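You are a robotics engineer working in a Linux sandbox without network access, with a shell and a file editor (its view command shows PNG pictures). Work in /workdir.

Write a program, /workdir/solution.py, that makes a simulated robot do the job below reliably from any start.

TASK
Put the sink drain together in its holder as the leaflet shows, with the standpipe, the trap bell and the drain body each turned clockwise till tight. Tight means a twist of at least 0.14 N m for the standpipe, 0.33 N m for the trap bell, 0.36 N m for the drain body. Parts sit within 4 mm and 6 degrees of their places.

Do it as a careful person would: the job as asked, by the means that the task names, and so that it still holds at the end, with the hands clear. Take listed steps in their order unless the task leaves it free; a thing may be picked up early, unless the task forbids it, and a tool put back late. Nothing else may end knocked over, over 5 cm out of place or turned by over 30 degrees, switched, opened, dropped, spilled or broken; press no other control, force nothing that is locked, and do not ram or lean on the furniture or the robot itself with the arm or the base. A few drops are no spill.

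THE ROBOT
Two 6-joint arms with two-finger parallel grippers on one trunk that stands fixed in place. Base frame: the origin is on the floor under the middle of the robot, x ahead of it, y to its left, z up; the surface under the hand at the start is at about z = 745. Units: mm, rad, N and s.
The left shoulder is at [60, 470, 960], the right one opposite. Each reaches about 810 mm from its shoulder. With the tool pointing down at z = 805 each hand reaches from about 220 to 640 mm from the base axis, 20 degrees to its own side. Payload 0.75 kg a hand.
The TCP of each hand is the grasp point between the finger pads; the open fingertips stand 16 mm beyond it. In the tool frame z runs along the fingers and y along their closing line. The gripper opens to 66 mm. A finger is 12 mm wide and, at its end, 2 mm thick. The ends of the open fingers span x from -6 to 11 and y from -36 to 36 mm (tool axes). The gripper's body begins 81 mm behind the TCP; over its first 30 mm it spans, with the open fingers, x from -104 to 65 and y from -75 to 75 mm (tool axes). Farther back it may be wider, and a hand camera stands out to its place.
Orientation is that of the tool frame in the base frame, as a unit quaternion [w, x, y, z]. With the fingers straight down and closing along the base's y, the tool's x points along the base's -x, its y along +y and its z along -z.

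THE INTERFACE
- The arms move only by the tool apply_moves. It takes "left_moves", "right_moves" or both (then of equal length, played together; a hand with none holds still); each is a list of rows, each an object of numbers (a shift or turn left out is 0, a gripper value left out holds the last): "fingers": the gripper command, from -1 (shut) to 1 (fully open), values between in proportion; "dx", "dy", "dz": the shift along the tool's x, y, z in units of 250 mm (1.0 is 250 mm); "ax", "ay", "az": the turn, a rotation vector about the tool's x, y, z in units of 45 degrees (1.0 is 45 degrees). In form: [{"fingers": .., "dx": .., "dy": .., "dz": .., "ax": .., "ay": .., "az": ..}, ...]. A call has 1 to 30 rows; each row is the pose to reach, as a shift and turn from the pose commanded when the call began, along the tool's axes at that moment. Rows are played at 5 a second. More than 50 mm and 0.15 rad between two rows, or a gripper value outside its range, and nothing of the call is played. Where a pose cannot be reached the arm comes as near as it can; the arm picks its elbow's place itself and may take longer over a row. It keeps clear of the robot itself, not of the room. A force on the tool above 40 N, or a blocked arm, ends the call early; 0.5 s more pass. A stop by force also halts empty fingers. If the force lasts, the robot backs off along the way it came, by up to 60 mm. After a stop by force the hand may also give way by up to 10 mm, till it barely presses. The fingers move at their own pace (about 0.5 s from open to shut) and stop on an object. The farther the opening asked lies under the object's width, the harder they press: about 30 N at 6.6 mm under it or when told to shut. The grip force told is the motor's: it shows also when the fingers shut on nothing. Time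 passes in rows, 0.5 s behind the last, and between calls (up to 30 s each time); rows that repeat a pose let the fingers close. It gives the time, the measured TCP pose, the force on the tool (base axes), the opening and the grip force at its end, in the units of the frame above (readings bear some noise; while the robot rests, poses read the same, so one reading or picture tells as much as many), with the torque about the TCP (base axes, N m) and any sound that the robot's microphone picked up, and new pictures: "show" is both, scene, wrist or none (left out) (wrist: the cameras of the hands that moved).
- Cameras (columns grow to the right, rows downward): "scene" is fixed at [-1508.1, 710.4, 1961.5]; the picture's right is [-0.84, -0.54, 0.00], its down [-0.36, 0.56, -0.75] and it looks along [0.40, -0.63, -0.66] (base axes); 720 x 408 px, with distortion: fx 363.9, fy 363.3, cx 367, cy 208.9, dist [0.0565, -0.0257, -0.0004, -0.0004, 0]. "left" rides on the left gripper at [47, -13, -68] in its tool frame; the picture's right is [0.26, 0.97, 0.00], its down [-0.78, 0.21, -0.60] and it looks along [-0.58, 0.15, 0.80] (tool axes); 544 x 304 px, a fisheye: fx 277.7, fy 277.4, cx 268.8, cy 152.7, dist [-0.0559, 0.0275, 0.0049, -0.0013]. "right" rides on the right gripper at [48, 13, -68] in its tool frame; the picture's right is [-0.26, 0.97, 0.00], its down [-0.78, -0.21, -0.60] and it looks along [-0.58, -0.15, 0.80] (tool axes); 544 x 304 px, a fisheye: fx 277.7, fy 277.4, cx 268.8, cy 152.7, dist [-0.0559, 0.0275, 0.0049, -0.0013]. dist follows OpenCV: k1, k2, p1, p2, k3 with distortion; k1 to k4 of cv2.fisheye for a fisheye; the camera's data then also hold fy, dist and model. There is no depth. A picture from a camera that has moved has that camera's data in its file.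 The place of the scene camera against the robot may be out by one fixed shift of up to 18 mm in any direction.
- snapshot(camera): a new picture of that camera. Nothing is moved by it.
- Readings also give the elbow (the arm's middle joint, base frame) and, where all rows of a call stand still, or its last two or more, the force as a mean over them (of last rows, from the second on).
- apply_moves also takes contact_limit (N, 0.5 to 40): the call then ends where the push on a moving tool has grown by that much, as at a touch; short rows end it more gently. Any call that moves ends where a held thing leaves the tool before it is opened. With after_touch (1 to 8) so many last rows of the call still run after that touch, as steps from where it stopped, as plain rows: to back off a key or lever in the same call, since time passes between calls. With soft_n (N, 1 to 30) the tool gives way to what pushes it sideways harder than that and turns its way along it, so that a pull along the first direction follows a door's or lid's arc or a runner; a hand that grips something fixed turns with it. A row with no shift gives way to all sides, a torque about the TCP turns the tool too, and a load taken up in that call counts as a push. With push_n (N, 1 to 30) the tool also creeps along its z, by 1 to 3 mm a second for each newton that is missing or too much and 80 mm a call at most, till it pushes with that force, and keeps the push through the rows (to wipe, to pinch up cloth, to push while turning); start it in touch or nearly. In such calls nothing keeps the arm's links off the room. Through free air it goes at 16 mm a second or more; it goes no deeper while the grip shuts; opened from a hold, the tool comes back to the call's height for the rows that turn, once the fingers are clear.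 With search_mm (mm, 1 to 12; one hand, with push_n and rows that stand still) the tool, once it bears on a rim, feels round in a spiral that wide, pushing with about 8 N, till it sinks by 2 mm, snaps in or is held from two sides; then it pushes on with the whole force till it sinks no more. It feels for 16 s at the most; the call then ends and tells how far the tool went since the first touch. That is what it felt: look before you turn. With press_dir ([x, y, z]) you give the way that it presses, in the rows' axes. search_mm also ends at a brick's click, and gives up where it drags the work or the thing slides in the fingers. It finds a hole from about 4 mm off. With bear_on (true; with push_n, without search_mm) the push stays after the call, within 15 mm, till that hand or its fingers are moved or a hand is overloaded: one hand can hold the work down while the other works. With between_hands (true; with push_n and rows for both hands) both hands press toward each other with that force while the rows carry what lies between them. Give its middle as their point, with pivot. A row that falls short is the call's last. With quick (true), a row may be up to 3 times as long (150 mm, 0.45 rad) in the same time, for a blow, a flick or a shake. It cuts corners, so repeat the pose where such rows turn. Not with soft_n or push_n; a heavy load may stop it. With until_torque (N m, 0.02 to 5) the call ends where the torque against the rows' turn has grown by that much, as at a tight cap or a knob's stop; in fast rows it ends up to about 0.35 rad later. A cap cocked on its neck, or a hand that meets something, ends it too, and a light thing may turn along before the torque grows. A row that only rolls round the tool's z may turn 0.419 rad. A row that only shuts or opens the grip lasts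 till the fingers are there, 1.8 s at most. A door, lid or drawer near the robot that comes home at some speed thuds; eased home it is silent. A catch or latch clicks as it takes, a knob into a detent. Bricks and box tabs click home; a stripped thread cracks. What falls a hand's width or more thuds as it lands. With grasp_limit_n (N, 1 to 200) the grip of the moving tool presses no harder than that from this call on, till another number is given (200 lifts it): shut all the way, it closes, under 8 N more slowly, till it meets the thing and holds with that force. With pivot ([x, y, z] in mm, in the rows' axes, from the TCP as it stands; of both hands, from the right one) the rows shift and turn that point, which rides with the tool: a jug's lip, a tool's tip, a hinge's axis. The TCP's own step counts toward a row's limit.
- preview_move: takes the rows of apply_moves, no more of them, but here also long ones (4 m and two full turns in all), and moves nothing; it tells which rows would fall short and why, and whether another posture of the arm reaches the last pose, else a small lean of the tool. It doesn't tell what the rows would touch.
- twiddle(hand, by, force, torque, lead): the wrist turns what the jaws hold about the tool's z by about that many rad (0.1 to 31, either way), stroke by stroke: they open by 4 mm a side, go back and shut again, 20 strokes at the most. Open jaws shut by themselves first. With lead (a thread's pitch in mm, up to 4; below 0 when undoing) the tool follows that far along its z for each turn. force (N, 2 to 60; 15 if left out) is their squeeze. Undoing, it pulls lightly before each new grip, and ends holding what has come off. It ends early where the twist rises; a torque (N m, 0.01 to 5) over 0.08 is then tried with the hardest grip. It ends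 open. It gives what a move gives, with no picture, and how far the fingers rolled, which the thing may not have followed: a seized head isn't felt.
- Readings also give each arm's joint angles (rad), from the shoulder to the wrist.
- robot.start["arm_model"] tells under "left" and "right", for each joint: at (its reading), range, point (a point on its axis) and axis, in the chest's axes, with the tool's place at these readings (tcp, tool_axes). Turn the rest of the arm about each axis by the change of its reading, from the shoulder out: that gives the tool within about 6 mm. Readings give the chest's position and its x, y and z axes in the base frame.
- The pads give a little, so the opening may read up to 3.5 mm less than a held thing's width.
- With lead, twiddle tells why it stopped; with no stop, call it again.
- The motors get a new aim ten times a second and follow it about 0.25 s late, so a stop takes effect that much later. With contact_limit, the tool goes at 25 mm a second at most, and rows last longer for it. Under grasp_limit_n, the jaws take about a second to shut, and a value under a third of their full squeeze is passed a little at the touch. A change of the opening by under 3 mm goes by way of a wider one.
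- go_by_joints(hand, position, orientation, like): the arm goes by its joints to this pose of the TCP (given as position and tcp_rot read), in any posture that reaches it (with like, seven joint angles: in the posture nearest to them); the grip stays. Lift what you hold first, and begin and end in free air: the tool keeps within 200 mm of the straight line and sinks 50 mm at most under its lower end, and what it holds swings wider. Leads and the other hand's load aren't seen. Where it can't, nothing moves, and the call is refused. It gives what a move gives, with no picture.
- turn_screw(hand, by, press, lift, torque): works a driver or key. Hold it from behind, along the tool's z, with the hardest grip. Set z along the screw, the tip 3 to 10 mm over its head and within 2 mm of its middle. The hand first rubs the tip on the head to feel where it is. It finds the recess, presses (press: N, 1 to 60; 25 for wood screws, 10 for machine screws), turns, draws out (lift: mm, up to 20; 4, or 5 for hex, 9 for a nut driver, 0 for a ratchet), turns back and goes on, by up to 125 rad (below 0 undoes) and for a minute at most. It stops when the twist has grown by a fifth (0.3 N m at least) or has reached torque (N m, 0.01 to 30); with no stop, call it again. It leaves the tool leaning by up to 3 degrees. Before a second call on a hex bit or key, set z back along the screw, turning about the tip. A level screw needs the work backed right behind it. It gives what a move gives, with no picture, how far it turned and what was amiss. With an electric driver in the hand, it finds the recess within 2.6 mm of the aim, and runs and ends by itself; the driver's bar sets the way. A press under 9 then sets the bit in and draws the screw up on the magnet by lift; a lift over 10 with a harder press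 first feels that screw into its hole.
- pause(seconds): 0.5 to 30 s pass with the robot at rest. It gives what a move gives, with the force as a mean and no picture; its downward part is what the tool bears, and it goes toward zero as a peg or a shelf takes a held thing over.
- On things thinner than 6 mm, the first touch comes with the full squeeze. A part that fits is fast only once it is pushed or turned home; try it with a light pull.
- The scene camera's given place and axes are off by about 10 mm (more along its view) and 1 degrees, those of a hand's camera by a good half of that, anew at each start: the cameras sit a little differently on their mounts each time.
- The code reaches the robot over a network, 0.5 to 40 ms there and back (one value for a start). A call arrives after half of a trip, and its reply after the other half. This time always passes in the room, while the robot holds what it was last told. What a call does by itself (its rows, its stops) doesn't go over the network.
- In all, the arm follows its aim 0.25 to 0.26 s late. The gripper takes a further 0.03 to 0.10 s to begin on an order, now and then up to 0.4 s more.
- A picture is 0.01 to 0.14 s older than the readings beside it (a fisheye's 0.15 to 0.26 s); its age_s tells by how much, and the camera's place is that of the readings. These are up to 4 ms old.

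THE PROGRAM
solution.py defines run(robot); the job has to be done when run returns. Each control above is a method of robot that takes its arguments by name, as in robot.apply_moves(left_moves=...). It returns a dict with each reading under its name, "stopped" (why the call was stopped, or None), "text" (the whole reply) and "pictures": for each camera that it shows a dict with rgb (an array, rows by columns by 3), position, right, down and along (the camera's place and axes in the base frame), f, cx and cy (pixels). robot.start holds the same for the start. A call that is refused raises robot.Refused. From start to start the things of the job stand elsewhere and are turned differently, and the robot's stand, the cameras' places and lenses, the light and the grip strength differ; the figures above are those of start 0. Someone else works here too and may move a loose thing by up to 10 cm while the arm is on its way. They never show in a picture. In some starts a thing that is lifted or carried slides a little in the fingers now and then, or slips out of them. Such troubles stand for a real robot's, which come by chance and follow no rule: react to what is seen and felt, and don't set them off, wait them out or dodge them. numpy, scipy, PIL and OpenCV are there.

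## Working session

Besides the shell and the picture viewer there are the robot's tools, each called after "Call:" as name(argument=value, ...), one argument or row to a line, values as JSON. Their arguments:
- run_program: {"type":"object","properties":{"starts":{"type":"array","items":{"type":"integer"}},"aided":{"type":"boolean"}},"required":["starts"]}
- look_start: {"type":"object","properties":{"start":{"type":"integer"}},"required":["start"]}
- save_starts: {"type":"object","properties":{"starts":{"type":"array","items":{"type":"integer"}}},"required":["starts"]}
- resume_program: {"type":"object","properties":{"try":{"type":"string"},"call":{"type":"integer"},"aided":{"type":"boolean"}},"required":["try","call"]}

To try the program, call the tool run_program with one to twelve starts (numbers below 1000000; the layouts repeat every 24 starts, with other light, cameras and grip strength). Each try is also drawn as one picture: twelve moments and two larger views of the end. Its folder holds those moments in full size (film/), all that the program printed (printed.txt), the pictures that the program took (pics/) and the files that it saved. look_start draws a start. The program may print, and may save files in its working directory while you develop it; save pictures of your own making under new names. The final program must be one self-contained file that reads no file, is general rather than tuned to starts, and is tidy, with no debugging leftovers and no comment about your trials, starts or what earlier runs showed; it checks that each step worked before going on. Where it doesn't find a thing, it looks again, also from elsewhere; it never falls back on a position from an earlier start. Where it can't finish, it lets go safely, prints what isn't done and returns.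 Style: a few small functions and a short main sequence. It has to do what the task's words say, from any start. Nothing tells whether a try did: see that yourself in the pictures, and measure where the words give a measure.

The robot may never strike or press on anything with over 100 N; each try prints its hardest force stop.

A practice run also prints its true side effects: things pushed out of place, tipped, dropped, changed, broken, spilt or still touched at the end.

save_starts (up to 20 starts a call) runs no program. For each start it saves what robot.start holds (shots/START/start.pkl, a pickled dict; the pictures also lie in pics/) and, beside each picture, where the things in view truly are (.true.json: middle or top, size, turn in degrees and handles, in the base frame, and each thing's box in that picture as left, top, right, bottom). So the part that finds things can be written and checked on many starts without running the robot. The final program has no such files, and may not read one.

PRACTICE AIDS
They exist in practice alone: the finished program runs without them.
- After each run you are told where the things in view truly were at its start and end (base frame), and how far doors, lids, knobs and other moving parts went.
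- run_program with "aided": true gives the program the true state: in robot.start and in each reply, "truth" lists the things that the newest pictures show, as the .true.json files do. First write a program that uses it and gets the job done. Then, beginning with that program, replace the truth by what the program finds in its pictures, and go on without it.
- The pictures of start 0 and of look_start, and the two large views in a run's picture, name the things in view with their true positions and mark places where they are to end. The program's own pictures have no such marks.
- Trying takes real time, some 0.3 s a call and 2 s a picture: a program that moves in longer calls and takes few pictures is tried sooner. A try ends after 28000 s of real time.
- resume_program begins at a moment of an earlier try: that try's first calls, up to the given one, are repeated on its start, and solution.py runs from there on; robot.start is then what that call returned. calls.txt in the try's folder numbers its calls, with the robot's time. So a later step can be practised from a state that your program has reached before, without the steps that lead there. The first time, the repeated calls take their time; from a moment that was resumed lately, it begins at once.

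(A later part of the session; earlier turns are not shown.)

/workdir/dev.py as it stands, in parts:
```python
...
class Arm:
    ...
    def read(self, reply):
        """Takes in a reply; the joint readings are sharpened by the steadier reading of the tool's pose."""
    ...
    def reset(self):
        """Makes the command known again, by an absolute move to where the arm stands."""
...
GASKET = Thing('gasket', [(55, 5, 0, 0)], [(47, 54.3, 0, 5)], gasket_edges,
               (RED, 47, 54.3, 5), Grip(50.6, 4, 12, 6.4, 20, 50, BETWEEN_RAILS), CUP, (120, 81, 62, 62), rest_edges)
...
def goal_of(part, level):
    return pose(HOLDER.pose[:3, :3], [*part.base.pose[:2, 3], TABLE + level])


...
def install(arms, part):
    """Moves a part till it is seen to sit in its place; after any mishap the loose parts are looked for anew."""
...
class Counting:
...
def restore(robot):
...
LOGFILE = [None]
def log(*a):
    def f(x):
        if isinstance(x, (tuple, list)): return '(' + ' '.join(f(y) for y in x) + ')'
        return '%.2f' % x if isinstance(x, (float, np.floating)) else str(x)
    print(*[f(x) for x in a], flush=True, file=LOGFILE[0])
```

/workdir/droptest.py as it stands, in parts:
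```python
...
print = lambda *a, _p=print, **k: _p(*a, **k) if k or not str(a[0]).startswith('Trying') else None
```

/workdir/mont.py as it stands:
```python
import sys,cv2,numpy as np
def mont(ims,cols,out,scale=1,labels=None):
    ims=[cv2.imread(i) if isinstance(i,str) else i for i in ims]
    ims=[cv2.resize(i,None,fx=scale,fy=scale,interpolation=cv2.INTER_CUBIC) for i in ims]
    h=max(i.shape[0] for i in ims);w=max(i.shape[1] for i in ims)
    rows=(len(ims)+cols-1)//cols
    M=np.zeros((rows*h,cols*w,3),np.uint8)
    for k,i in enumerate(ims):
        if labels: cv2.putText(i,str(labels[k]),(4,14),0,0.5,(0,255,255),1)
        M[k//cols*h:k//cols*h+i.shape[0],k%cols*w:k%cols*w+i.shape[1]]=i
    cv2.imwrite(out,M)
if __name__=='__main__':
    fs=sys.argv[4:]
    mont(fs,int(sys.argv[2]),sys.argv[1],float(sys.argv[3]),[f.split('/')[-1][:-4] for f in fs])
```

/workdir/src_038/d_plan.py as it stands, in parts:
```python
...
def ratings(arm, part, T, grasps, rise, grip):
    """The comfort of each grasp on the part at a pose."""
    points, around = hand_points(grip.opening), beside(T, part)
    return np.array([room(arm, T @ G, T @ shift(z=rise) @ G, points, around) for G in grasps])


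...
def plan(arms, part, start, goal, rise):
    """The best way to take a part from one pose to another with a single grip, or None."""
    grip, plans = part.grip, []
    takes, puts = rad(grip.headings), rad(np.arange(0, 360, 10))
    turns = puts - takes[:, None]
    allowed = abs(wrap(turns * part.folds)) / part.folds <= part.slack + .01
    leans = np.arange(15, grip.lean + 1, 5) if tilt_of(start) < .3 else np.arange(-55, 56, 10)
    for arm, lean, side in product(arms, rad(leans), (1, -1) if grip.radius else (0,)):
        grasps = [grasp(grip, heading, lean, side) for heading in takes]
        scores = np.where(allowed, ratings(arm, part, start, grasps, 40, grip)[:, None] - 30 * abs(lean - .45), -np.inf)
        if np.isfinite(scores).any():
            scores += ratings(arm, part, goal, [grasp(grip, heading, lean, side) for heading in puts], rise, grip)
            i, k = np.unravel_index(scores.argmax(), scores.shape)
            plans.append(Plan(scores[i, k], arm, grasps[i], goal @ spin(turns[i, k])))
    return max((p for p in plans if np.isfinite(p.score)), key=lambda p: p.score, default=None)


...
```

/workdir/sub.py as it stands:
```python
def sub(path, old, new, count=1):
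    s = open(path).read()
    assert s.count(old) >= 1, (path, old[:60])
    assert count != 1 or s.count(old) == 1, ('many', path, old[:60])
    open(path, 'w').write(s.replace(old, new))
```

```bash
cd /workdir; for d in runs/039_start*; do echo "== $d"; awk '/^DROP/{name=$3; if($2=="gasket"||$2=="standpipe")name=$2; want=1} want&&/^  survey/&&index($0,name){print; want=0}' $d/log.txt | cut -c1-150; done; grep -A200 "STEP 2" runs/039_start104/log.txt | grep -vE "search (drain|strainer|gasket|splash)|survey (drain|strainer|gasket|splash)" | cut -c1-170 | head -70
```

```text
== runs/039_start100
  survey trap cup [ 83.01 240.25  -1.54] tilt 1.30  ERR [-1.6  0.4 -1.5] yaw 0.4 truetilt 0 #96
  survey standpipe [-40.93 137.89  -0.  ] tilt 0.00  ERR [-0.9 -0.4 -0. ] yaw 0.0 truetilt 0 #166
  survey trap bell [-122.62  172.75   -0.01] tilt 0.00  ERR [-0.9 -0.2 -0. ] yaw -0.6 truetilt 0 #236
  survey gasket [-122.08 -241.11   12.01] tilt 0.00  ERR [ 0.7 -1.   0. ] yaw -0.6 truetilt 0 #308
  survey drain body [  78.68 -147.18   -0.  ] tilt 0.00  ERR [-0.2  0.4 -0. ] yaw 0.0 truetilt 0 #380
  survey strainer basket [  31.39 -329.34   -0.  ] tilt 0.00  ERR [-0.2 -0.1 -0. ] yaw -0.6 truetilt 0 #452
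  survey splash guard [-147.29  124.27   -0.01] tilt 0.00  ERR [-1.2 -0.8 -0. ] yaw 0.0 truetilt 0 #568
== runs/039_start101
  survey trap cup [ 14.19 206.36   0.  ] tilt 0.00  ERR [ 0.4 -0.6  0. ] yaw 1.0 truetilt 0 #95
  survey standpipe [ 13.14 308.31   0.  ] tilt 0.00  ERR [ 0.  -0.7  0. ] yaw 0.0 truetilt 0 #164
  survey trap bell [-146.11   36.49   -0.  ] tilt 0.00  ERR [-0.1 -0.6 -0. ] yaw 0.0 truetilt 0 #237
  survey gasket [-126.85 -166.91   12.  ] tilt 0.00  ERR [1.2 0.  0. ] yaw -4.0 truetilt 0 #313
  survey drain body [  19.07 -151.36    0.  ] tilt 0.00  ERR [ 1.1 -0.4  0. ] yaw 0.0 truetilt 0 #384
  survey strainer basket [  -0.58 -319.54    0.  ] tilt 0.00  ERR [0.5 0.5 0. ] yaw 1.0 truetilt 0 #459
  survey splash guard [-128.89  255.1     0.  ] tilt 0.00  ERR [ 0. -1.  0.] yaw 0.0 truetilt 0 #561
== runs/039_start103
  survey trap cup [-23.66 181.47  -0.01] tilt 0.00  ERR [-0.7 -0.4 -0. ] yaw 1.7 truetilt 0 #97
  survey standpipe [-154.98  178.12   -0.  ] tilt 0.00  ERR [ 0. -0. -0.] yaw 0.0 truetilt 0 #166
  survey trap bell [ 48.33 325.69  -1.67] tilt 0.77  ERR [ 1.1  0.4 -1.7] yaw -4.3 truetilt 0 #235
  survey gasket [-147.27 -121.13   12.  ] tilt 0.00  ERR [ 0.1 -0.3  0. ] yaw -0.3 truetilt 0 #310
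  survey drain body [ -24.21 -178.63   53.75] tilt 86.10  ERR [45.7 11.8 84.8] yaw 0.0 truetilt 86 #379
  survey strainer basket [ -99.82 -378.3     0.  ] tilt 0.00  ERR [ 0.1 -0.7  0. ] yaw -1.3 truetilt 0 #450
  survey splash guard [-162.93   43.11   -0.01] tilt 0.00  ERR [-0.7  0.  -0. ] yaw 0.0 truetilt 0 #521
== runs/039_start104
  survey trap cup [-24.33 215.43  -0.  ] tilt 0.00  ERR [-0.4  0.6 -0. ] yaw 1.2 truetilt 0 #95
  survey standpipe [-175.69  275.11    2.28] tilt 1.28  ERR [0.5 0.6 2.3] yaw 0.0 truetilt 0 #166
  survey trap bell [115.93 -21.24  35.52] tilt 98.38  ERR [-11.    3.1  48.5] yaw -1.5 truetilt 149 #241
  survey gasket [-111.51 -127.18   12.  ] tilt 0.00  ERR [-0.1  0.5  0. ] yaw -2.8 truetilt 0 #586
  survey drain body [  69.55 -156.12   -0.  ] tilt 0.00  ERR [-1.   0.1 -0. ] yaw 0.0 truetilt 0 #659
  survey strainer basket [-195.57 -371.14   36.83] tilt 91.05  ERR [-179.6  -42.2   36.8] yaw -14.2 truetilt 0 #731
  survey splash guard [-143.     49.16    0.  ] tilt 0.00  ERR [-0.1  0.7  0. ] yaw 0.0 truetilt 0 #849
== runs/039_start97
  survey trap cup [ 46.65 257.03  -0.01] tilt 0.00  ERR [-1.5  0.4 -0. ] yaw 1.1 truetilt 0 #97
  survey standpipe [-142.43  -43.02   -0.  ] tilt 0.00  ERR [-0.3 -1.4 -0. ] yaw 0.0 truetilt 0 #173
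  survey trap bell [-147.06  307.16   -0.  ] tilt 0.00  ERR [-0.8 -0.2 -0. ] yaw 0.1 truetilt 0 #248
  survey gasket [-142.79 -193.41   12.  ] tilt 0.00  ERR [ 1.7 -0.8  0. ] yaw 6.1 truetilt 0 #314
  survey strainer basket [ 248.37 -177.31   41.46] tilt 95.43  ERR [136.2 169.   41.5] yaw -88.7 truetilt 0 #516
  survey splash guard [-132.21  172.51   -0.  ] tilt 0.00  ERR [-0.6 -0.8 -0. ] yaw 0.0 truetilt 0 #632
== runs/039_start98
  survey trap cup [ 33.29 296.64  -0.01] tilt 0.00  ERR [-2.3  0.7 -0. ] yaw 1.1 truetilt 0 #98
  survey standpipe [-80.53 332.1   -1.89] tilt 1.32  ERR [-1.2 -0.6 -1.9] yaw 0.0 truetilt 0 #166
  survey trap bell [ 22.89 243.    28.73] tilt 89.72  ERR [21.3 16.  33.7] yaw -0.4 truetilt 90 #238
  survey gasket [ -83.06 -197.02   12.  ] tilt 0.00  ERR [ 0.9 -0.7  0. ] yaw -0.8 truetilt 0 #307
  survey drain body [  77.76 -135.9    -0.  ] tilt 0.00  ERR [ 0.5 -0.3 -0. ] yaw 0.0 truetilt 0 #377
  survey strainer basket [ -95.7  -364.47    0.01] tilt 0.00  ERR [ 1.7 -0.4  0. ] yaw 0.2 truetilt 0 #448
  survey splash guard [-165.27  -37.37    0.  ] tilt 0.00  ERR [-0.5 -1.7  0. ] yaw 0.0 truetilt 0 #543
STEP 2 install trap bell cpu 146.20
PLAN trap bell left True 66.65 [493.71 -63.97 799.  ] [145.   -12.89]
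  near trap bell [106.8  119.63  -0.42] tilt 0.03 (0.88 88) 0.89 88 ERR [-0.5 -0.1 -0.4] yaw 0.4 truetilt 0 #201
  near trap bell [106.83 119.51  -0.52] tilt 0.02 (0.87 129) 0.80 41 ERR [-0.5 -0.2 -0.5] yaw 1.2 truetilt 0 #205
  at [-0.66 -0.29  0.1   0.06 -0.07 -0.13]
  shut 55.90 32.10 [-0.85  0.3  -0.12 -0.09 -0.1   0.01] 0.07
DROP trap bell from [602.55  55.33 100.22]
SOUND 218 heard: thud
TROUBLE the trap bell was dropped 218
  search trap bell 0.60 0.47 382 [624.28 -89.05 745.  ] 0.00
  search trap bell 0.58 0.46 343 [603.05 -83.41 745.  ] 0.00
  search trap bell 0.46 0.52 370 [ 787.35 -233.72  745.  ] 0.00
  search trap bell 0.36 0.59 136 [498.   -57.95 778.59] 67.31
  search trap bell 0.30 0.56 31 [492.23 -64.65 779.62] 85.46
  search trap bell 0.53 0.63 262 [449.78 -30.12 772.65] 85.48
  search trap bell 0.24 0.70 23 [521.33 -48.81 752.8 ] 38.69
  search trap bell 0.28 0.59 25 [529.9  -38.49 764.76] 67.77
  search trap bell 0.22 0.58 34 [519.64 -93.05 763.37] 56.76
  search trap bell 0.68 0.58 288 [609.69 -85.24 780.52] 98.38
  search trap bell 0.43 0.57 85 [515.56 -84.27 779.78] 30.62
  search trap bell 0.41 0.56 225 [410.5  -26.75 763.8 ] 44.37
  search trap bell 0.57 0.59 204 [399.28 -65.93 800.27] 58.50
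  search trap bell 0.62 0.65 163 [413.32 -65.57 779.96] 62.28
  search trap bell 0.49 0.56 158 [396.76 -91.13 830.52] 61.06
  search trap bell 0.39 0.63 87 [ 441.79 -113.15  749.09] 93.22
  search trap bell 0.35 0.65 123 [ 459.52 -130.47  751.39] 66.22
  survey trap bell [115.93 -21.24  35.52] tilt 98.38  ERR [-11.    3.1  48.5] yaw -1.5 truetilt 149 #241
TROUBLE no hand can take the trap bell to its place 241
  search trap bell 0.60 0.45 522 [623.8  -89.33 745.  ] 0.00
  search trap bell 0.60 0.46 469 [602.22 -87.02 745.  ] 0.00
  search trap bell 0.42 0.46 627 [ 783.63 -232.37  745.  ] 0.00
  search trap bell 0.40 0.55 555 [672.12  59.59 773.29] 89.55
  search trap bell 0.40 0.62 93 [488.16 -72.62 779.81] 56.02
  search trap bell 0.30 0.55 74 [533.14 -71.65 765.04] 54.05
  search trap bell 0.54 0.57 639 [761.58 -67.85 777.27] 97.58
  search trap bell 0.61 0.60 629 [ 743.1  -171.24  775.45] 77.94
  search trap bell 0.49 0.56 327 [ 420.08 -108.71  774.08] 72.07
  search trap bell 0.52 0.55 636 [755.03 -68.03 779.26] 91.54
  survey trap bell [ 249.33 -107.24   30.45] tilt 77.94  ERR [122.4 -82.9  43.4] yaw -39.7 truetilt 149 #275
TROUBLE no hand can take the trap bell to its place 275
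  search trap bell 0.61 0.47 513 [623.91 -88.6  745.  ] 0.00
  search trap bell 0.54 0.39 461 [605.74 -85.13 745.  ] 0.00
  search trap bell 0.43 0.47 617 [ 787.94 -231.99  745.  ] 0.00
  search trap bell 0.34 0.59 70 [490.44 -72.76 778.84] 55.75
  search trap bell 0.17 0.62 22 [532.45 -43.9  762.6 ] 59.68
  search trap bell 0.22 0.62 29 [524.51 -33.2  764.84] 62.66
  search trap bell 0.69 0.57 390 [610.29 -85.38 779.99] 98.90
  search trap bell 0.53 0.56 333 [476.36 -51.09 843.83] 39.91
  search trap bell 0.54 0.56 639 [760.48 -67.05 778.51] 100.30
  search trap bell 0.60 0.59 655 [ 750.84 -171.09  769.52] 78.95
  search trap bell 0.59 0.58 628 [ 741.93 -171.36  776.63] 77.26
  search trap bell 0.60 0.59 387 [ 415.27 -105.18  790.23] 73.71
  search trap bell 0.54 0.56 646 [760.67 -67.79 777.47] 96.89
  survey trap bell [116.53 -21.38  34.99] tilt 98.90  ERR [-10.4   3.   48. ] yaw -9.5 truetilt 149 #309
TROUBLE no hand can take the trap bell to its place 309
  search trap bell 0.62 0.47 692 [623.5 -88.9 745. ] 0.00
  search trap bell 0.57 0.42 607 [605.52 -84.92 745.  ] 0.00
  search trap bell 0.44 0.47 853 [ 788.35 -232.86  745.  ] 0.00
  search trap bell 0.42 0.59 118 [507.77 -69.25 769.91] 42.00
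  search trap bell 0.51 0.59 329 [486.67 -99.71 762.56] 95.14
  search trap bell 0.60 0.58 861 [ 742.57 -171.21  775.32] 78.92
  search trap bell 0.64 0.60 563 [ 417.03 -104.73  784.53] 73.89
  survey trap bell [-76.74 -40.73  39.53] tilt 73.89  ERR [-203.7  -16.4   52.5] yaw 28.5 truetilt 149 #357
TROUBLE no hand can take the trap bell to its place 357
  search trap bell 0.65 0.50 700 [623.28 -89.1  745.  ] 0.00
  search trap bell 0.56 0.41 612 [605.3  -84.89 745.  ] 0.00
  search trap bell 0.46 0.49 848 [ 788.46 -232.65  745.  ] 0.00
  search trap bell 0.41 0.59 104 [500.63 -37.94 803.09] 110.57
  search trap bell 0.51 0.58 317 [ 486.78 -100.08  762.27] 94.48
  search trap bell 0.61 0.59 883 [ 744.59 -171.22  774.1 ] 78.00
```

```bash
cd /workdir; awk '/STEP 3/,/STEP 4/' runs/039_start97/log.txt | grep -vE "search |survey (drain|strainer|splash)" | cut -c1-190; awk '/STEP 6/,0' runs/039_start103/log.txt | grep -E "pressed|seated|TROUBLE" | cut -c1-120|head -24; for d in runs/038_start*; do awk '/STEP 9/,0' $d/log.txt | grep -E "pressed" | cut -c1-60 | tr '\n' ' '; echo; done
```

```text
STEP 3 install gasket cpu 1288.39
PLAN gasket right True 71.88 [544.23 -59.65 807.  ] [155.    29.86]
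  near gasket [-145.43 -194.07   13.1 ] tilt 0.01 (0.88 96) 0.88 96 ERR [ 1.  -1.4  1.1] yaw 0.1 truetilt 0 #282
  near gasket [-145.37 -193.98   12.78] tilt 0.01 (0.74 145) 0.98 46 ERR [ 1.1 -1.3  0.8] yaw 0.1 truetilt 0 #285
  at [-0.15 -0.01  0.5  -0.03 -0.05  0.13]
  shut 5.30 22.90 [-0.6   0.41  0.6  -0.14 -0.12 -0.24] -0.07
DROP gasket from [ 402.05 -253.02  114.91]
SOUND 291 heard: thud
TROUBLE the gasket was dropped 291
  survey gasket [-142.79 -193.41   12.  ] tilt 0.00  ERR [ 1.7 -0.8  0. ] yaw 6.1 truetilt 0 #314
PLAN gasket right True 71.55 [544.23 -59.65 807.  ] [155.    34.86]
  near gasket [-143.42 -194.13   13.21] tilt 0.02 (0.91 96) 0.91 96 ERR [ 1.  -1.5  1.2] yaw 6.1 truetilt 0 #316
  near gasket [-143.23 -194.01   12.51] tilt 0.01 (0.88 144) 0.98 48 ERR [ 1.2 -1.4  0.5] yaw 6.1 truetilt 0 #319
  at [ 0.56  0.06 -0.36 -0.09  0.21 -0.38]
  shut 5.60 22.80 [-0.37  0.59 -0.5  -0.22 -0.06 -0.35] -0.07
  anchor left 0.86 89 [-0.13 -0.2  -0.32 -0.01 -0.01  0.01]
  held gasket [ -3.08  -2.5  118.98] tilt 0.61 (0.80 98) 5.60 [-0.4   2.24  0.71 -0.33 -0.28 -0.  ] ERR [-0.1  0.5  1. ] yaw 9.8 truetilt 1 #329
  anchor left 0.83 90 [-0.09 -0.02  0.15 -0.   -0.    0.01]
  held gasket [-1.56 -2.06 78.04] tilt 1.04 (0.92 77) 5.60 [-0.51  0.74 -1.63 -1.15  0.42 -0.05] ERR [ 0.4 -1.1 -1. ] yaw 10.2 truetilt 0 #333
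  mouth [ 0.18 -0.33  0.09 -0.06 -0.05 -0.06]
  anchor right 0.74 51 [-0.21 -0.45  0.08  0.   -0.01  0.01]
  anchor left 0.82 97 [-0.4   0.08  0.24 -0.01  0.    0.06]
  base trap cup [-0.32 -0.67 11.46] tilt 0.86 (0.79 148) ERR [-1.3  0.3 -0.5] yaw 0.9 truetilt 0 #345
  inspect gasket [-0.9   1.32 71.08] tilt 9.86 (0.92 128) ERR [ 0.1 -0.7 11.1] yaw 11.6 truetilt 10 #345
  seated? gasket [-0.58  1.99  9.08] 9.86 False
PLAN gasket right True 73.17 [544.93 -59.89 807.  ] [155.     0.08]
  near gasket [-1.51  1.64 70.72] tilt 10.08 (0.87 63) 0.86 63 ERR [-0.5 -0.4 10.7] yaw 11.7 truetilt 10 #348
  near gasket [-1.54  1.67 70.55] tilt 10.16 (0.87 101) 0.94 36 ERR [-0.5 -0.3 10.6] yaw 11.7 truetilt 10 #352
  at [ -9.31  -0.39 -11.65  -0.11  -1.55  -0.26]
  shut 0.00 17.10 [-4.05 -5.11 -3.51  0.08 -0.62 -0.05] 0.03
TROUBLE the fingers get no hold of the gasket 364
  survey gasket [ 0.04 -4.09 48.68] tilt 20.24  ERR [  0.   -3.1 -13.3] yaw -37.5 truetilt 0 #402
  anchor right 0.74 52 [-0.16 -0.29  0.16 -0.   -0.02  0.  ]
  anchor left 0.77 89 [-0.18  0.37 -0.03 -0.   -0.01  0.05]
  base trap cup [-1.04 -0.98 11.39] tilt 0.96 (0.80 171) ERR [-0.8  0.  -0.6] yaw -0.1 truetilt 0 #407
  inspect gasket [-0.63 -0.75 62.19] tilt 0.47 (0.97 75) ERR [-0.6  0.3  0.2] yaw -37.6 truetilt 0 #407
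  seated? gasket [0.4  0.24 0.19] 0.47 False
CHECKPOINT 4_install 407
STEP 4 install drain body cpu 1595.60
TROUBLE the splash guard was dropped 498
  pressed [ 0.76 -0.67  2.5 ] (3.20 -3.20 5.60)
  pressed [ 1.25 -0.57  2.57] (16.30 -17.90 2.60)
  pressed [ 0.7  -1.12  2.35] (16.00 -17.20 2.20)
  pressed [ 0.57 -0.73  2.38] (4.00 -3.50 6.40)
  pressed [ 0.15 -0.51  2.82] (15.20 -16.20 2.10)
  pressed [ 0.13 -0.73  2.97] (15.70 -18.00 1.10)
  pressed [ 1.84 -1.83  7.04] (8.60 -9.40 13.20)
  pressed [ 0.93 -0.48  2.89] (15.60 -17.20 1.60)
  pressed [ 1.1  -1.18  2.75] (14.90 -16.80 2.20)
TROUBLE the splash guard does not go in 571
  pressed [-0.15 -0.57  2.09] (5.90 -6.00 9.10)
  pressed [0.67 0.25 3.07] (12.90 -14.40 1.10)
  pressed [ 0.26 -0.24  2.92] (11.30 -12.50 0.10)
  pressed [ 0.69 -0.43  3.93] (2.70 -2.80 5.90)
  pressed [ 0.55 -1.01  2.94] (14.50 -16.30 0.10)
  pressed [ 1.55 -0.74  2.78] (16.80 -17.30 0.60)
  pressed [0.53 0.15 2.46] (3.70 -4.00 7.00)
  pressed [ 0.64 -0.77  2.81] (14.30 -16.80 1.80)
  pressed [ 0.32 -0.63  3.21] (15.50 -18.00 1.50)
TROUBLE the splash guard does not go in 667
  pressed [ 0.53 -1.02  2.07] (8.90 -9.90 12.70)
  pressed [-0.04  0.19  2.23] (16.80 -18.70 3.20)
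  pressed [0.04 0.28 2.23] (15.90 -16.80 3.10)
  pressed [ 0.72 -1.    0.27] (2.00 -2.70 4.90) 

  pressed [ 0.5  -0.11 -0.14] (2.90 -3.40 6.70) 
  pressed [0.09 0.25 0.46] (1.00 1.60 6.60) 
  pressed [-0.28 -0.3  -0.08] (1.10 -1.80 5.00) 

  pressed [1.42 1.1  5.54] (0.00 0.40 14.60)   pressed [1.12 1.56 4.94] (6.40 5.80 2.20)   pressed [1.26 0.94 0.8 ] (9.40 7.70 2.20) 
  pressed [ 0.63 -0.48  0.53] (2.70 -4.00 3.70) 
  pressed [0.9  0.96 1.65] (-0.30 1.60 5.50) 
  pressed [ 1.83 -1.24  5.03] (2.70 -1.70 8.10)   pressed [ 1.35 -0.79  2.82] (14.20 -13.60 1.60)   pressed [ 1.42 -1.2   0.42] (15.70 -14.80 0.10) 
  pressed [ 0.59 -0.14 -0.26] (2.70 2.70 6.30) 
  pressed [ 0.41 -0.81 -0.19] (1.70 -1.80 7.20) 
```

```bash
cd /workdir; grep -B14 -A3 "cannot reach" runs/038_start75/log.txt | cut -c1-200; grep -B3 "not where it was" runs/039_start100/log.txt runs/039_start98/log.txt | cut -c1-200;  awk '/STEP 5/,/STEP 6/' runs/039_start97/log.txt | grep -E "basket" | cut -c1-150 | head -30
```

```text
  near trap cup [ 24.4  278.65  -0.53] tilt 0.11 (0.96 170) 0.96 170 ERR [ 0.5 -0.1 -0.5] yaw -0.3 truetilt 0 #62
  near trap cup [ 24.08 278.9   -0.21] tilt 0.12 (0.89 307) 0.96 136 ERR [ 0.2  0.2 -0.2] yaw -0.3 truetilt 0 #66
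  at [-0.18  0.08 -0.91  0.05 -0.07 -0.19]
  shut 3.50 33.10 [-0.33  0.2  -0.94  0.03 -0.08 -0.16] 0.06
  anchor right 0.68 187 [ 0.11 -0.17 -0.6   0.03 -0.02  0.03]
  held trap cup [-2.67 -0.45 43.38] tilt 1.24 (0.72 226) 3.70 [ 0.79 -1.18 -1.41 -0.91 -0.95  0.24] ERR [-1.7 -0.4  0.4] yaw -0.2 truetilt 1 #76
  anchor right 0.65 184 [ 0.07  0.05 -0.72  0.04  0.02  0.01]
  held trap cup [ 0.1   0.3  36.87] tilt 0.10 (0.79 231) 3.70 [-0.08  0.01 -0.18 -0.01 -0.01 -0.24] ERR [-0.9  0.3 -0.1] yaw 0.1 truetilt 0 #83
  mouth [-0.15 -0.07 -0.4  -0.1  -0.14  0.32]
  pressed [ 3.63 -5.59 17.97] (3.80 -5.60 10.40)
  pressed [ 2.57 -4.95 14.63] (13.50 -15.30 1.90)
  pressed [ 2.34 -5.62 13.59] (16.90 -19.20 0.60)
  anchor right 0.60 185 [ 0.02  0.13 -0.37  0.06  0.03 -0.  ]
  held trap cup [ 3.83 -5.27 41.14] tilt 8.16 (0.73 217) 3.40 [ 6.88  6.14  0.55  5.9  -6.75  0.92] ERR [ 2.1 -3.3 10.1] yaw -0.5 truetilt 8 #91
TROUBLE the left arm cannot reach [505. -36. 855.] 91
  search drain body 0.93 0.85 452 [ 612.05 -183.07  745.  ] 0.00
  survey drain body [  73.14 -174.89   -0.  ] tilt 0.00  ERR [-1.4  1.4 -0. ] yaw 0.0 truetilt 0 #121
  search trap bell 0.83 0.75 336 [414.92 286.05 745.  ] 0.00
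runs/039_start100/log.txt-PLAN splash guard left True 73.50 [441.51 -11.87 895.  ] [155.     9.58]
runs/039_start100/log.txt-  near splash guard [-139.79   64.29    0.06] tilt 0.06 (0.92 76) 0.92 76 ERR [-1.3 -0.7  0.1] yaw 0.0 truetilt 0 #493
runs/039_start100/log.txt-  near splash guard [-139.8    64.31    0.08] tilt 0.07 (0.55 134) 0.08 58 ERR [  6.3 -64.8   0.1] yaw 0.0 truetilt 0 #497
runs/039_start100/log.txt:TROUBLE the splash guard is not where it was 497
--
runs/039_start98/log.txt-PLAN splash guard left True 73.27 [494.18  33.44 895.  ] [155.    18.84]
runs/039_start98/log.txt-  near splash guard [-165.16  -37.28    0.36] tilt 0.01 (0.97 76) 0.97 76 ERR [-0.4 -1.6  0.4] yaw 0.0 truetilt 0 #545
runs/039_start98/log.txt-  near splash guard [-165.18  -37.23    0.41] tilt 0.02 (0.58 134) 0.06 58 ERR [ 3.4 89.4  0.4] yaw 0.0 truetilt 0 #548
runs/039_start98/log.txt:TROUBLE the splash guard is not where it was 548
STEP 5 install strainer basket cpu 1615.80
PLAN strainer basket right True 55.92 [544.06 -57.79 859.  ] [140.    14.86]
  near strainer basket [ 104.57 -344.78    2.63] tilt 0.02 (0.95 108) 0.97 108 ERR [2.4 0.5 2.6] yaw -0.1 truetilt 0 #480
  near strainer basket [ 104.39 -344.26    1.82] tilt 0.02 (0.96 164) 0.96 56 ERR [2.2 1.  1.8] yaw 0.6 truetilt 0 #484
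DROP strainer basket from [ 646.17 -403.99  156.28]
TROUBLE the strainer basket was dropped 491
  search strainer basket 0.69 0.63 493 [ 660.42 -404.64  745.  ] 0.00
  search strainer basket 0.69 0.64 492 [ 660.72 -402.95  745.69] 2.99
  search strainer basket 0.53 0.63 216 [ 696.05 -557.73  778.08] 89.50
  search strainer basket 0.59 0.67 152 [ 686.37 -618.91  779.33] 90.01
  search strainer basket 0.49 0.62 182 [ 674.02 -590.26  781.44] 90.08
  search strainer basket 0.50 0.61 108 [ 589.46 -615.87  790.68] 94.96
  search strainer basket 0.63 0.71 161 [ 672.73 -631.67  779.81] 87.48
  search strainer basket 0.82 0.85 324 [ 793.62 -236.53  786.46] 95.43
  survey strainer basket [ 248.37 -177.31   41.46] tilt 95.43  ERR [136.2 169.   41.5] yaw -88.7 truetilt 0 #516
TROUBLE no hand can take the strainer basket to its place 516
  search strainer basket 0.87 0.78 717 [ 659.71 -406.84  745.  ] 0.00
  survey strainer basket [ 114.46 -347.62    0.  ] tilt 0.00  ERR [ 2.3 -1.3  0. ] yaw 0.1 truetilt 0 #552
PLAN strainer basket right True 55.85 [544.06 -57.79 859.  ] [140.    13.86]
  near strainer basket [ 113.8  -345.09    2.5 ] tilt 0.00 (0.97 108) 0.97 108 ERR [1.6 1.2 2.5] yaw 0.1 truetilt 0 #554
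  near strainer basket [ 113.59 -344.75    2.04] tilt 0.01 (0.95 162) 0.96 54 ERR [1.4 1.5 2. ] yaw 0.1 truetilt 0 #558
  held strainer basket [ -0.66   4.75 175.06] tilt 1.55 (0.73 91) 1.80 [ 2.39 -0.91  2.59 -0.44 -1.59  0.  ] ERR [0.3 3.8 1.1] yaw 1.2 truetilt 1 #570
  held strainer basket [ -1.99  -0.19 133.35] tilt 0.64 (0.88 92) 1.80 [-2.44  1.26 -0.2  -0.01  0.68 -0.01] ERR [-1.  -0.2  1.3] yaw 0.6 truetilt 1 #
  inspect strainer basket [  0.02   2.59 116.29] tilt 0.47 (0.94 146) ERR [-1.   0.6  0.3] yaw 0.2 truetilt 0 #593
  seated? strainer basket [0.93 1.3  2.29] 0.47 False
```

```bash
cd /workdir; python3 - <<'E'
from sub import sub
sub('src/d_plan.py',"""        scores = np.where(allowed, ratings(arm, part, start, grasps, 40, grip)[:, None] - 30 * abs(lean - .45), -np.inf)
""","""        scores = ratings(arm, part, start, grasps, 40, grip) - 30 * abs(lean - .45)
        if part is GASKET:  # where it hangs askew, only its high side leaves room for the fingers
            scores += [5 * start[2, :2] @ G[:2, 3] for G in grasps]
        scores = np.where(allowed, scores[:, None], -np.inf)
""")
E
cat > g97.py <<'E'
import traceback
def run(robot):
    LOGFILE[0] = open('log.txt', 'w')
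    robot = Counting(robot)
    arms, extra = restore(robot)
    for a in arms:
        a.read(robot.start); a.command = a.goal = a.q; a.drifted = True; a.reset()
    GASKET.pose = goal_of(GASKET, 62)
    try:
        install(arms, GASKET); print('done')
    except Exception: print(traceback.format_exc())
E
./mk.sh g97.py runs/039_start97/ck_4_install_407.pkl
```

```text
(no output)
```

Call:
resume_program(
  try="039_start97",
  call=345,
  aided=true,
)

```text
start 97: the program ran to its end; ended at 2310 s after 463 calls; force stops 0; side effects: none; picture: runs/040_start97/film.png
truly, at the start (base frame, mm): trap cup middle [590.0, 181.0, 778.0], turned -82.0 degrees; gasket middle [394.0, -253.0, 759.0], turned -80.0 degrees; strainer basket middle [643.0, -405.0, 763.0], turned -104.0 degrees; splash guard middle [409.0, 118.0, 758.0], turned -13.0 degrees; standpipe middle [399.0, -100.0, 767.0], turned 61.0 degrees; trap bell middle [397.0, 243.0, 774.0], turned 7.0 degrees; drain body middle [605.0, -235.0, 792.0], turned 113.0 degrees; gasket rest middle [394.0, -253.0, 751.0], turned -80.0 degrees; valve plate middle [461.0, -565.0, 750.0], turned -90.0 degrees; dark post middle [625.0, -605.0, 824.0], turned -90.0 degrees; pale post middle [685.0, -605.0, 827.0], turned -90.0 degrees
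truly, at the end (base frame, mm): trap cup middle [540.0, -75.0, 790.0], turned -89.0 degrees; gasket middle [538.0, -75.0, 818.0], turned -47.0 degrees; strainer basket middle [643.0, -405.0, 763.0], turned -104.0 degrees; splash guard middle [409.0, 118.0, 758.0], turned -13.0 degrees; trap bell middle [540.0, -61.0, 828.0], turned -59.0 degrees; drain body middle [605.0, -235.0, 792.0], turned 113.0 degrees; valve plate middle [461.0, -565.0, 750.0], turned -90.0 degrees; gasket rest middle [391.0, -248.0, 751.0], turned -81.0 degrees; dark post middle [625.0, -605.0, 824.0], turned -90.0 degrees; wide ring plate middle [449.0, -715.0, 750.0], turned 90.0 degrees
Trying again: the gasket has slipped out of the fingers.
Trying again: the fingers get no hold of the gasket.
Trying again: no hand can take the gasket to its place.
Trying again: the fingers get no hold of the gasket.
Trying again: the fingers get no hold of the gasket.
Trying again: the gasket is not where it was.
Trying again: the gasket is not where it was.
Trying again: the gasket is not where it was.
Trying again: the gasket is not where it was.
Traceback (most recent call last):
  File "solution.py", line 1427, in run
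    install(arms, GASKET); print('done')
    ~~~~~~~^^^^^^^^^^^^^^
  File "solution.py", line 1225, in install
    raise Failure(f'the {part.name} is not found, or does not get into its place')
<run_path>.Failure: the gasket is not found, or does not get into its place
```

```bash
cd /workdir; grep -vE "search |survey (drain|strainer|splash)|anchor" runs/040_start97/log.txt | cut -c1-190 | head -50; ls runs/040_start97/*.jpg | head -20; python3 mont.py v/a.png 2 0.7 $(ls runs/040_start97/d*.jpg | head -6)
```

```text
  base trap cup [-0.3  -0.79 11.48] tilt 0.83 (0.76 149) ERR [-1.3  0.2 -0.5] yaw 0.9 truetilt 0 #414
  inspect gasket [-0.99  1.18 71.13] tilt 9.86 (0.93 126) ERR [ 0.  -0.8 11.1] yaw -39.0 truetilt 10 #414
  seated? gasket [-0.69  1.97  9.13] 9.86 False
PLAN gasket right True 113.87 [544.95 -60.   807.  ] [155.    29.85]
  near gasket [-1.28  1.7  70.77] tilt 10.08 (0.89 64) 0.89 64 ERR [-0.3 -0.3 10.8] yaw -39.0 truetilt 10 #417
  near gasket [-1.41  1.89 70.94] tilt 9.89 (0.84 80) 0.87 15 ERR [-0.4 -0.1 10.9] yaw -39.0 truetilt 10 #421
  at [-0.18 -1.28  0.19  0.2   0.1   0.07]
  shut 5.70 22.70 [ 0.11  1.12 -1.34 -0.04  0.07  0.29] -0.16
cut short right stopped in row 10 (right hand): the held thing left the tool; the commanded pose is now the measured one () [ 0.78  0.76  0.98 -0.46  1.15  0.63] [ 0.78  0.77  1.03 -0.49  1.
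TROUBLE the gasket has slipped out of the fingers 431
  survey gasket [ -2.3  -13.49  71.  ] tilt 22.49  ERR [-0.3  0.5 30. ] yaw -8.9 truetilt 23 #455
PLAN gasket right True 161.10 [544.95 -60.   807.  ] [155.    64.91]
  near gasket [ -2.55 -12.71  70.7 ] tilt 22.56 (0.96 51) 0.96 51 ERR [-0.5  1.3 29.7] yaw -8.9 truetilt 23 #457
  near gasket [ -2.39 -12.66  70.47] tilt 22.69 (0.93 84) 0.90 31 ERR [-0.4  1.3 29.5] yaw -8.9 truetilt 23 #461
  at [ -7.17   6.4  -10.55  -1.12  -0.58   0.37]
  shut 0.00 17.20 [ 2.36  1.79 -1.3  -0.3   0.53  0.38] 0.03
TROUBLE the fingers get no hold of the gasket 474
  survey gasket [-87.67  13.89  39.85] tilt 64.79  ERR [-85.6  27.9  -0.1] yaw -50.9 truetilt 24 #512
TROUBLE no hand can take the gasket to its place 512
  survey gasket [ -2.26 -13.26  71.45] tilt 23.06  ERR [-0.2  0.7 31.5] yaw -5.2 truetilt 24 #546
PLAN gasket right True 164.86 [544.95 -60.   807.  ] [155.    62.25]
  near gasket [ -2.64 -12.56  70.95] tilt 23.26 (0.94 53) 0.94 53 ERR [-0.6  1.4 30.9] yaw -5.2 truetilt 24 #548
  near gasket [ -2.32 -12.48  70.56] tilt 23.28 (0.96 80) 0.96 26 ERR [-0.3  1.5 30.6] yaw -5.3 truetilt 24 #552
  at [-4.7   6.21 -7.36 -1.02 -0.61  0.09]
  shut 0.00 18.10 [ 1.41  2.44 -3.84 -0.31  0.34  0.3 ] 0.07
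TROUBLE the fingers get no hold of the gasket 565
  survey gasket [ -2.86 -11.55  68.17] tilt 25.11  ERR [-0.8  2.4 26.2] yaw -30.9 truetilt 22 #617
PLAN gasket right True 177.88 [544.95 -60.   807.  ] [155.    28.79]
  near gasket [ -2.97 -11.31  68.39] tilt 25.05 (0.58 38) 0.58 38 ERR [-0.9  2.7 26.4] yaw -30.9 truetilt 22 #620
  near gasket [ -2.98 -11.29  66.88] tilt 25.14 (0.55 62) 0.54 24 ERR [-1.   2.7 24.9] yaw -30.9 truetilt 22 #624
  at [-18.88   5.47 -19.01  -1.    -2.51  -0.16]
  shut 0.00 16.60 [-0.73  4.79 -4.39 -0.52 -0.04 -0.14] 0.00
TROUBLE the fingers get no hold of the gasket 644
  survey gasket [  64.17 -175.08   93.35] tilt 3.63  ERR [  66.2 -160.1   52.3] yaw -63.1 truetilt 23 #696
PLAN gasket right True 85.69 [544.95 -60.   807.  ] [155.   -19.83]
  near gasket [  63.7  -176.8    97.74] tilt 1.21 (0.59 89) 0.58 89 ERR [  65.7 -161.8   56.7] yaw -63.1 truetilt 23 #698
  near gasket [  63.79 -177.12   97.96] tilt 1.06 (0.52 110) 0.62 21 ERR [  65.8 -162.1   57. ] yaw -63.1 truetilt 23 #700
TROUBLE the gasket is not where it was 700
  survey gasket [ -2.57 -11.89  67.18] tilt 25.79  ERR [-0.5  3.1 26.2] yaw -29.5 truetilt 23 #751
PLAN gasket right True 180.57 [544.95 -60.   807.  ] [155.    28.76]
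  near gasket [ -2.82 -12.03  66.88] tilt 25.76 (0.61 39) 0.59 39 ERR [-0.8  3.  25.9] yaw -29.5 truetilt 23 #754
  near gasket [ -2.92 -11.93  67.07] tilt 25.85 (0.53 63) 0.46 24 ERR [-0.9  3.1 26.1] yaw -29.5 truetilt 23 #758
TROUBLE the gasket is not where it was 758
  survey gasket [ -2.93 -13.03  68.78] tilt 23.69  ERR [-0.9  2.  27.8] yaw -34.2 truetilt 23 #808
PLAN gasket right True 171.92 [544.95 -60.   807.  ] [155.    32.95]
  near gasket [ -2.82 -12.93  68.71] tilt 23.81 (0.55 43) 0.55 43 ERR [-0.8  2.1 27.7] yaw -34.2 truetilt 23 #811
TROUBLE the gasket is not where it was 811
  survey gasket [ -2.63 -12.81  68.09] tilt 24.22  ERR [-0.6  2.2 27.1] yaw -34.3 truetilt 23 #861
PLAN gasket right True 174.06 [544.95 -60.   807.  ] [155.    33.14]
  near gasket [ -2.43 -12.68  67.61] tilt 24.30 (0.59 41) 0.59 41 ERR [-0.4  2.3 26.6] yaw -34.3 truetilt 23 #864
runs/040_start97/d002_inspect_l.jpg
runs/040_start97/d003_inspect_r.jpg
runs/040_start97/d004_near_r.jpg
runs/040_start97/d005_near_r.jpg
runs/040_start97/d007_near_r.jpg
runs/040_start97/d008_near_r.jpg
runs/040_start97/d013_near_r.jpg
runs/040_start97/d014_near_r.jpg
runs/040_start97/d018_near_r.jpg
runs/040_start97/d019_near_r.jpg
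runs/040_start97/d023_near_r.jpg
runs/040_start97/d024_near_r.jpg
runs/040_start97/d028_near_r.jpg
runs/040_start97/d029_near_r.jpg
runs/040_start97/d033_near_r.jpg
runs/040_start97/d037_near_r.jpg
runs/040_start97/d038_near_r.jpg
```

View /workdir/v/a.png

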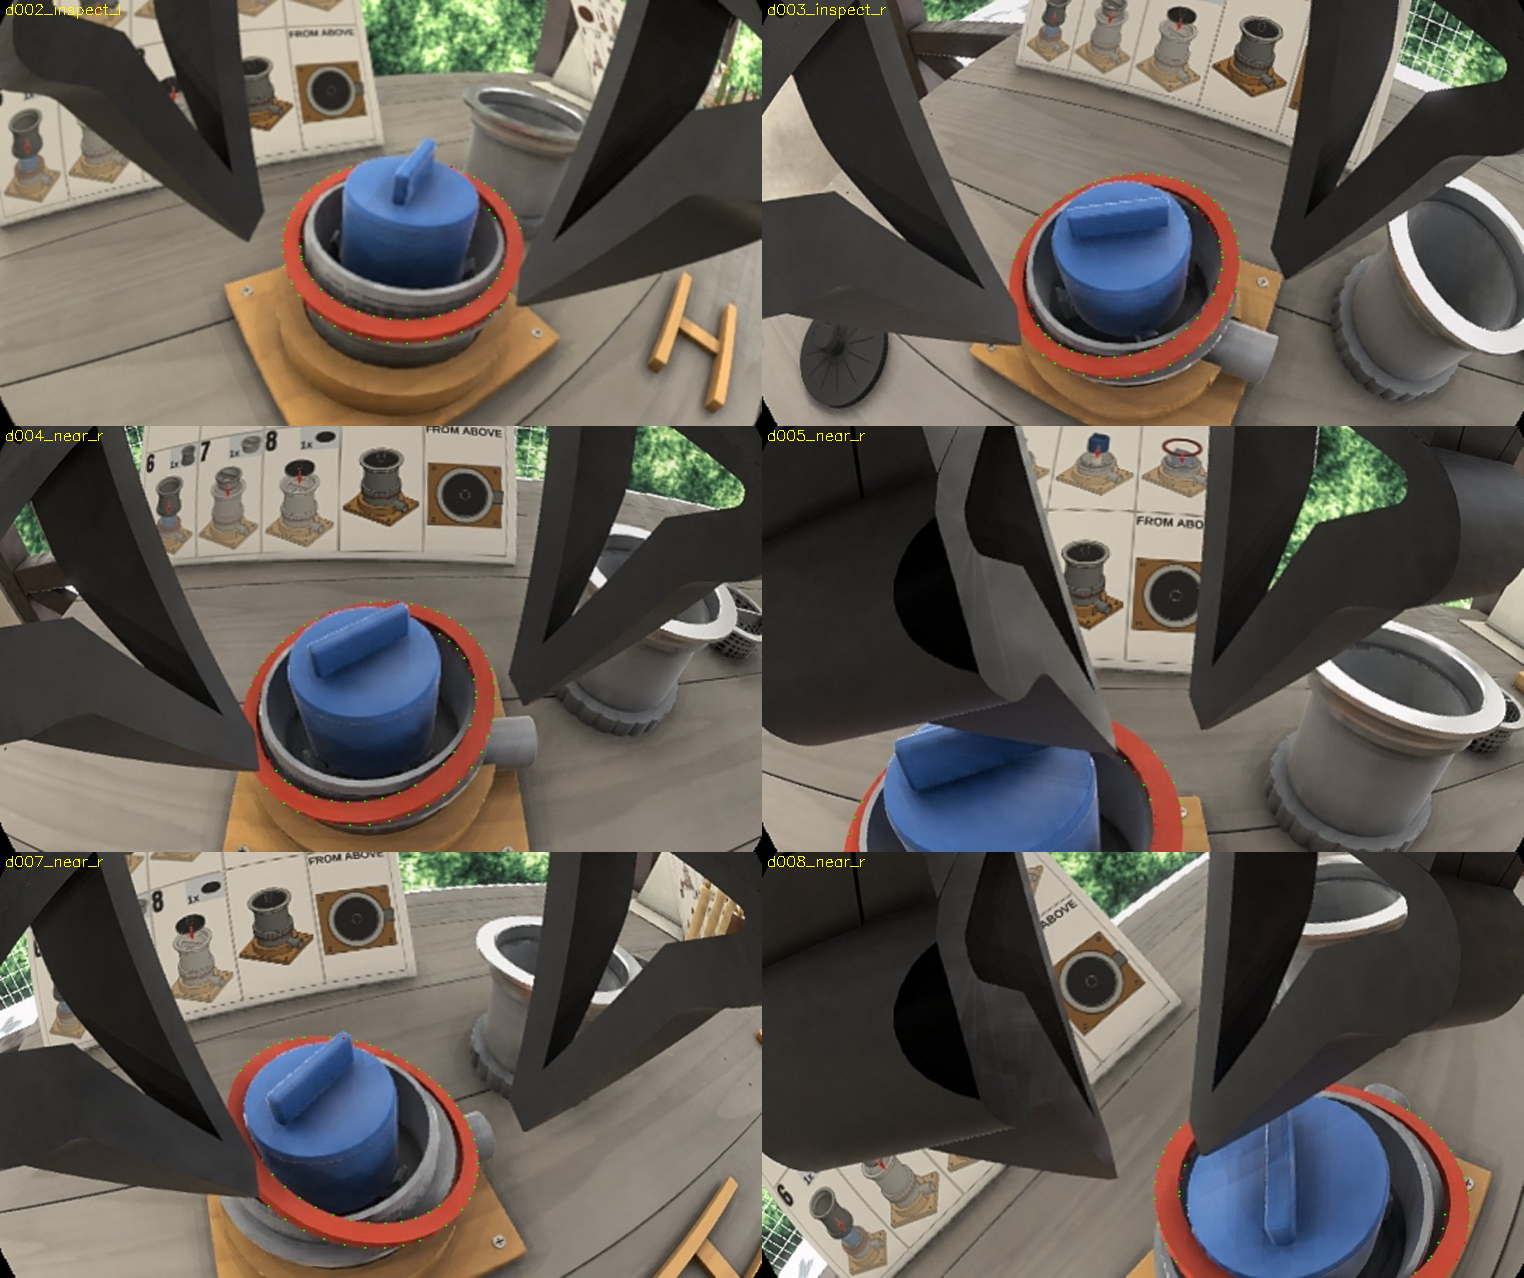

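```bash
cd /workdir; python3 - <<'E'
import glob,re,numpy as np
for d in sorted(glob.glob('runs/03[1589]_start*')):
    L=open(d+'/log.txt').read().split('\n')
    for i,l in enumerate(L):
        if l.startswith('  mouth') and 'held gasket' in L[i-1]:
            h=L[i-1]; pl=[x for x in L[:i] if x.startswith('PLAN')][-1]
            s=[x for x in L[i:] if 'seated? gasket' in x][:1]; b=[x for x in L[i:] if 'base trap cup' in x][:1]
            g=lambda x,k=0:np.array(re.findall(r'\[(.*?)\]',x)[k].split(),float)
            if not s or 'ERR' not in h: continue
            e=g(h.split('ERR')[1]); cb=[x for x in L[:i] if ('base trap cup' in x or 'inspect trap cup' in x)][-1]; ce=g(cb.split('ERR')[1])
            print(d[5:],pl.split()[2][0],'off %s'%np.round(ce[:2]-e[:2],1),'z',-e[2],'mouth',g(l)[:3],h.split('truetilt')[1].split()[0],'->',s[0].split(']')[1])
E
```

```text
031_start0 r off [-0.8  0.1] z -0.1 mouth [-0.19 -0.15  0.07] 0 ->  0.08 False
031_start1 r off [-0.3  1.1] z 0.9 mouth [-0.02  0.24 -1.87] 1 ->  0.40 False
031_start10 r off [1.  0.3] z -0.7 mouth [-0.96  0.08  0.03] 1 ->  0.22 False
031_start11 r off [-0.1  0.8] z -0.0 mouth [ 0.19 -0.59  0.04] 0 ->  0.25 False
031_start2 r off [-0.7  0.6] z 0.3 mouth [ 0.83  0.32 -0.28] 0 ->  0.09 False
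031_start3 r off [0.2 0.1] z 0.4 mouth [0.28 0.13 1.17] 0 ->  0.39 False
031_start4 r off [0.8 0.6] z -0.2 mouth [-0.52 -0.02 -1.8 ] 0 ->  0.40 False
031_start5 l off [-1.3 -0.4] z -2.0 mouth [-0.96 -0.7   0.75] 1 ->  0.38 False
031_start7 l off [-0.7 -0.8] z -0.1 mouth [-1.01 -0.08 -0.06] 0 ->  0.55 False
031_start8 r off [-0.2 -1.1] z -0.9 mouth [-0.91 -0.32 -0.16] 0 ->  0.06 False
031_start9 r off [-0.5 -0.2] z -2.6 mouth [ 0.81  0.01 -0.49] 2 ->  0.37 False
035_start48 r off [-0.5 -0.1] z 0.4 mouth [-0.77  0.14 -0.78] 0 ->  0.16 False
035_start49 r off [1.8 0.4] z 0.1 mouth [-0.7   0.65 -0.49] 0 ->  0.60 False
035_start50 r off [-0.7  0.6] z -0.1 mouth [ 0.56 -0.08  0.14] 0 ->  0.04 False
035_start51 r off [-1.   0.6] z -0.4 mouth [-0.49  0.29 -0.08] 0 ->  0.31 False
035_start52 r off [-0.3 -0.1] z -0.9 mouth [ 0.16 -0.01 -0.12] 0 ->  1.02 False
035_start53 l off [0.9 0. ] z 0.0 mouth [ 0.05 -0.08  0.34] 1 ->  0.46 False
035_start54 r off [-0.8  0.4] z -0.1 mouth [-0.17  0.46 -0.25] 0 ->  0.32 False
035_start55 l off [-1.6  0.2] z -1.3 mouth [0.56 0.5  0.37] 1 ->  0.37 False
035_start56 r off [-0.9  0.3] z -1.0 mouth [ 0.06 -0.51 -0.18] 0 ->  0.31 False
035_start57 r off [-1.2  1.8] z 0.7 mouth [ 0.18  0.21 -0.74] 0 ->  0.09 False
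035_start58 r off [-0.3 -0.1] z 0.0 mouth [ 0.11  0.24 -0.04] 0 ->  0.18 False
035_start59 r off [-1.2  0. ] z -1.1 mouth [-0.24 -0.38 -0.3 ] 1 ->  0.44 False
038_start72 r off [-1.9 -0.2] z -0.4 mouth [-0.72  0.2   0.2 ] 0 ->  0.49 False
038_start74 r off [-0.9  0.2] z -1.1 mouth [ 0.46 -0.02  0.71] 0 ->  0.67 False
038_start75 r off [-0.9  0.8] z 0.5 mouth [-0.35 -0.3  -0.28] 0 ->  0.49 False
038_start76 r off [ 0.1 -0.4] z -0.3 mouth [-0.08 -0.07 -0.31] 0 ->  0.50 False
038_start78 r off [-2.  -0.2] z -0.3 mouth [ 0.81 -0.43  0.02] 0 ->  0.05 False
038_start79 l off [-0.9 -0.2] z -0.9 mouth [ 0.59 -0.64  0.14] 1 ->  0.26 False
038_start80 r off [-0.9 -0.8] z -0.8 mouth [ 0.29 -0.32 -1.18] 0 ->  0.27 False
038_start81 r off [-1.4  0.7] z 0.7 mouth [-0.57 -0.24 -1.16] 0 ->  0.61 False
038_start82 r off [-1.3  0.2] z -0.4 mouth [ 0.09  0.78 -0.54] 0 ->  0.20 False
038_start83 r off [-0.7  0.6] z -0.5 mouth [ 0.58 -0.35  0.71] 0 ->  0.79 False
039_start100 r off [-1.1 -0.7] z -0.3 mouth [-0.26 -0.63 -0.77] 0 ->  0.07 False
039_start101 l off [ 0.8 -1.2] z -0.6 mouth [-0.   -0.27  0.23] 1 ->  0.27 False
039_start103 l off [0.6 0.6] z -1.2 mouth [-0.45 -0.33  1.19] 0 ->  0.40 False
039_start104 r off [-1.7  0.3] z -0.7 mouth [ 0.78 -0.15 -0.83] 0 ->  0.20 False
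039_start97 r off [-1.4  1.7] z 1.0 mouth [ 0.18 -0.33  0.09] 0 ->  9.86 False
039_start98 r off [-0.6 -0.6] z -0.2 mouth [-0.12  0.18 -0.67] 0 ->  0.56 False
```

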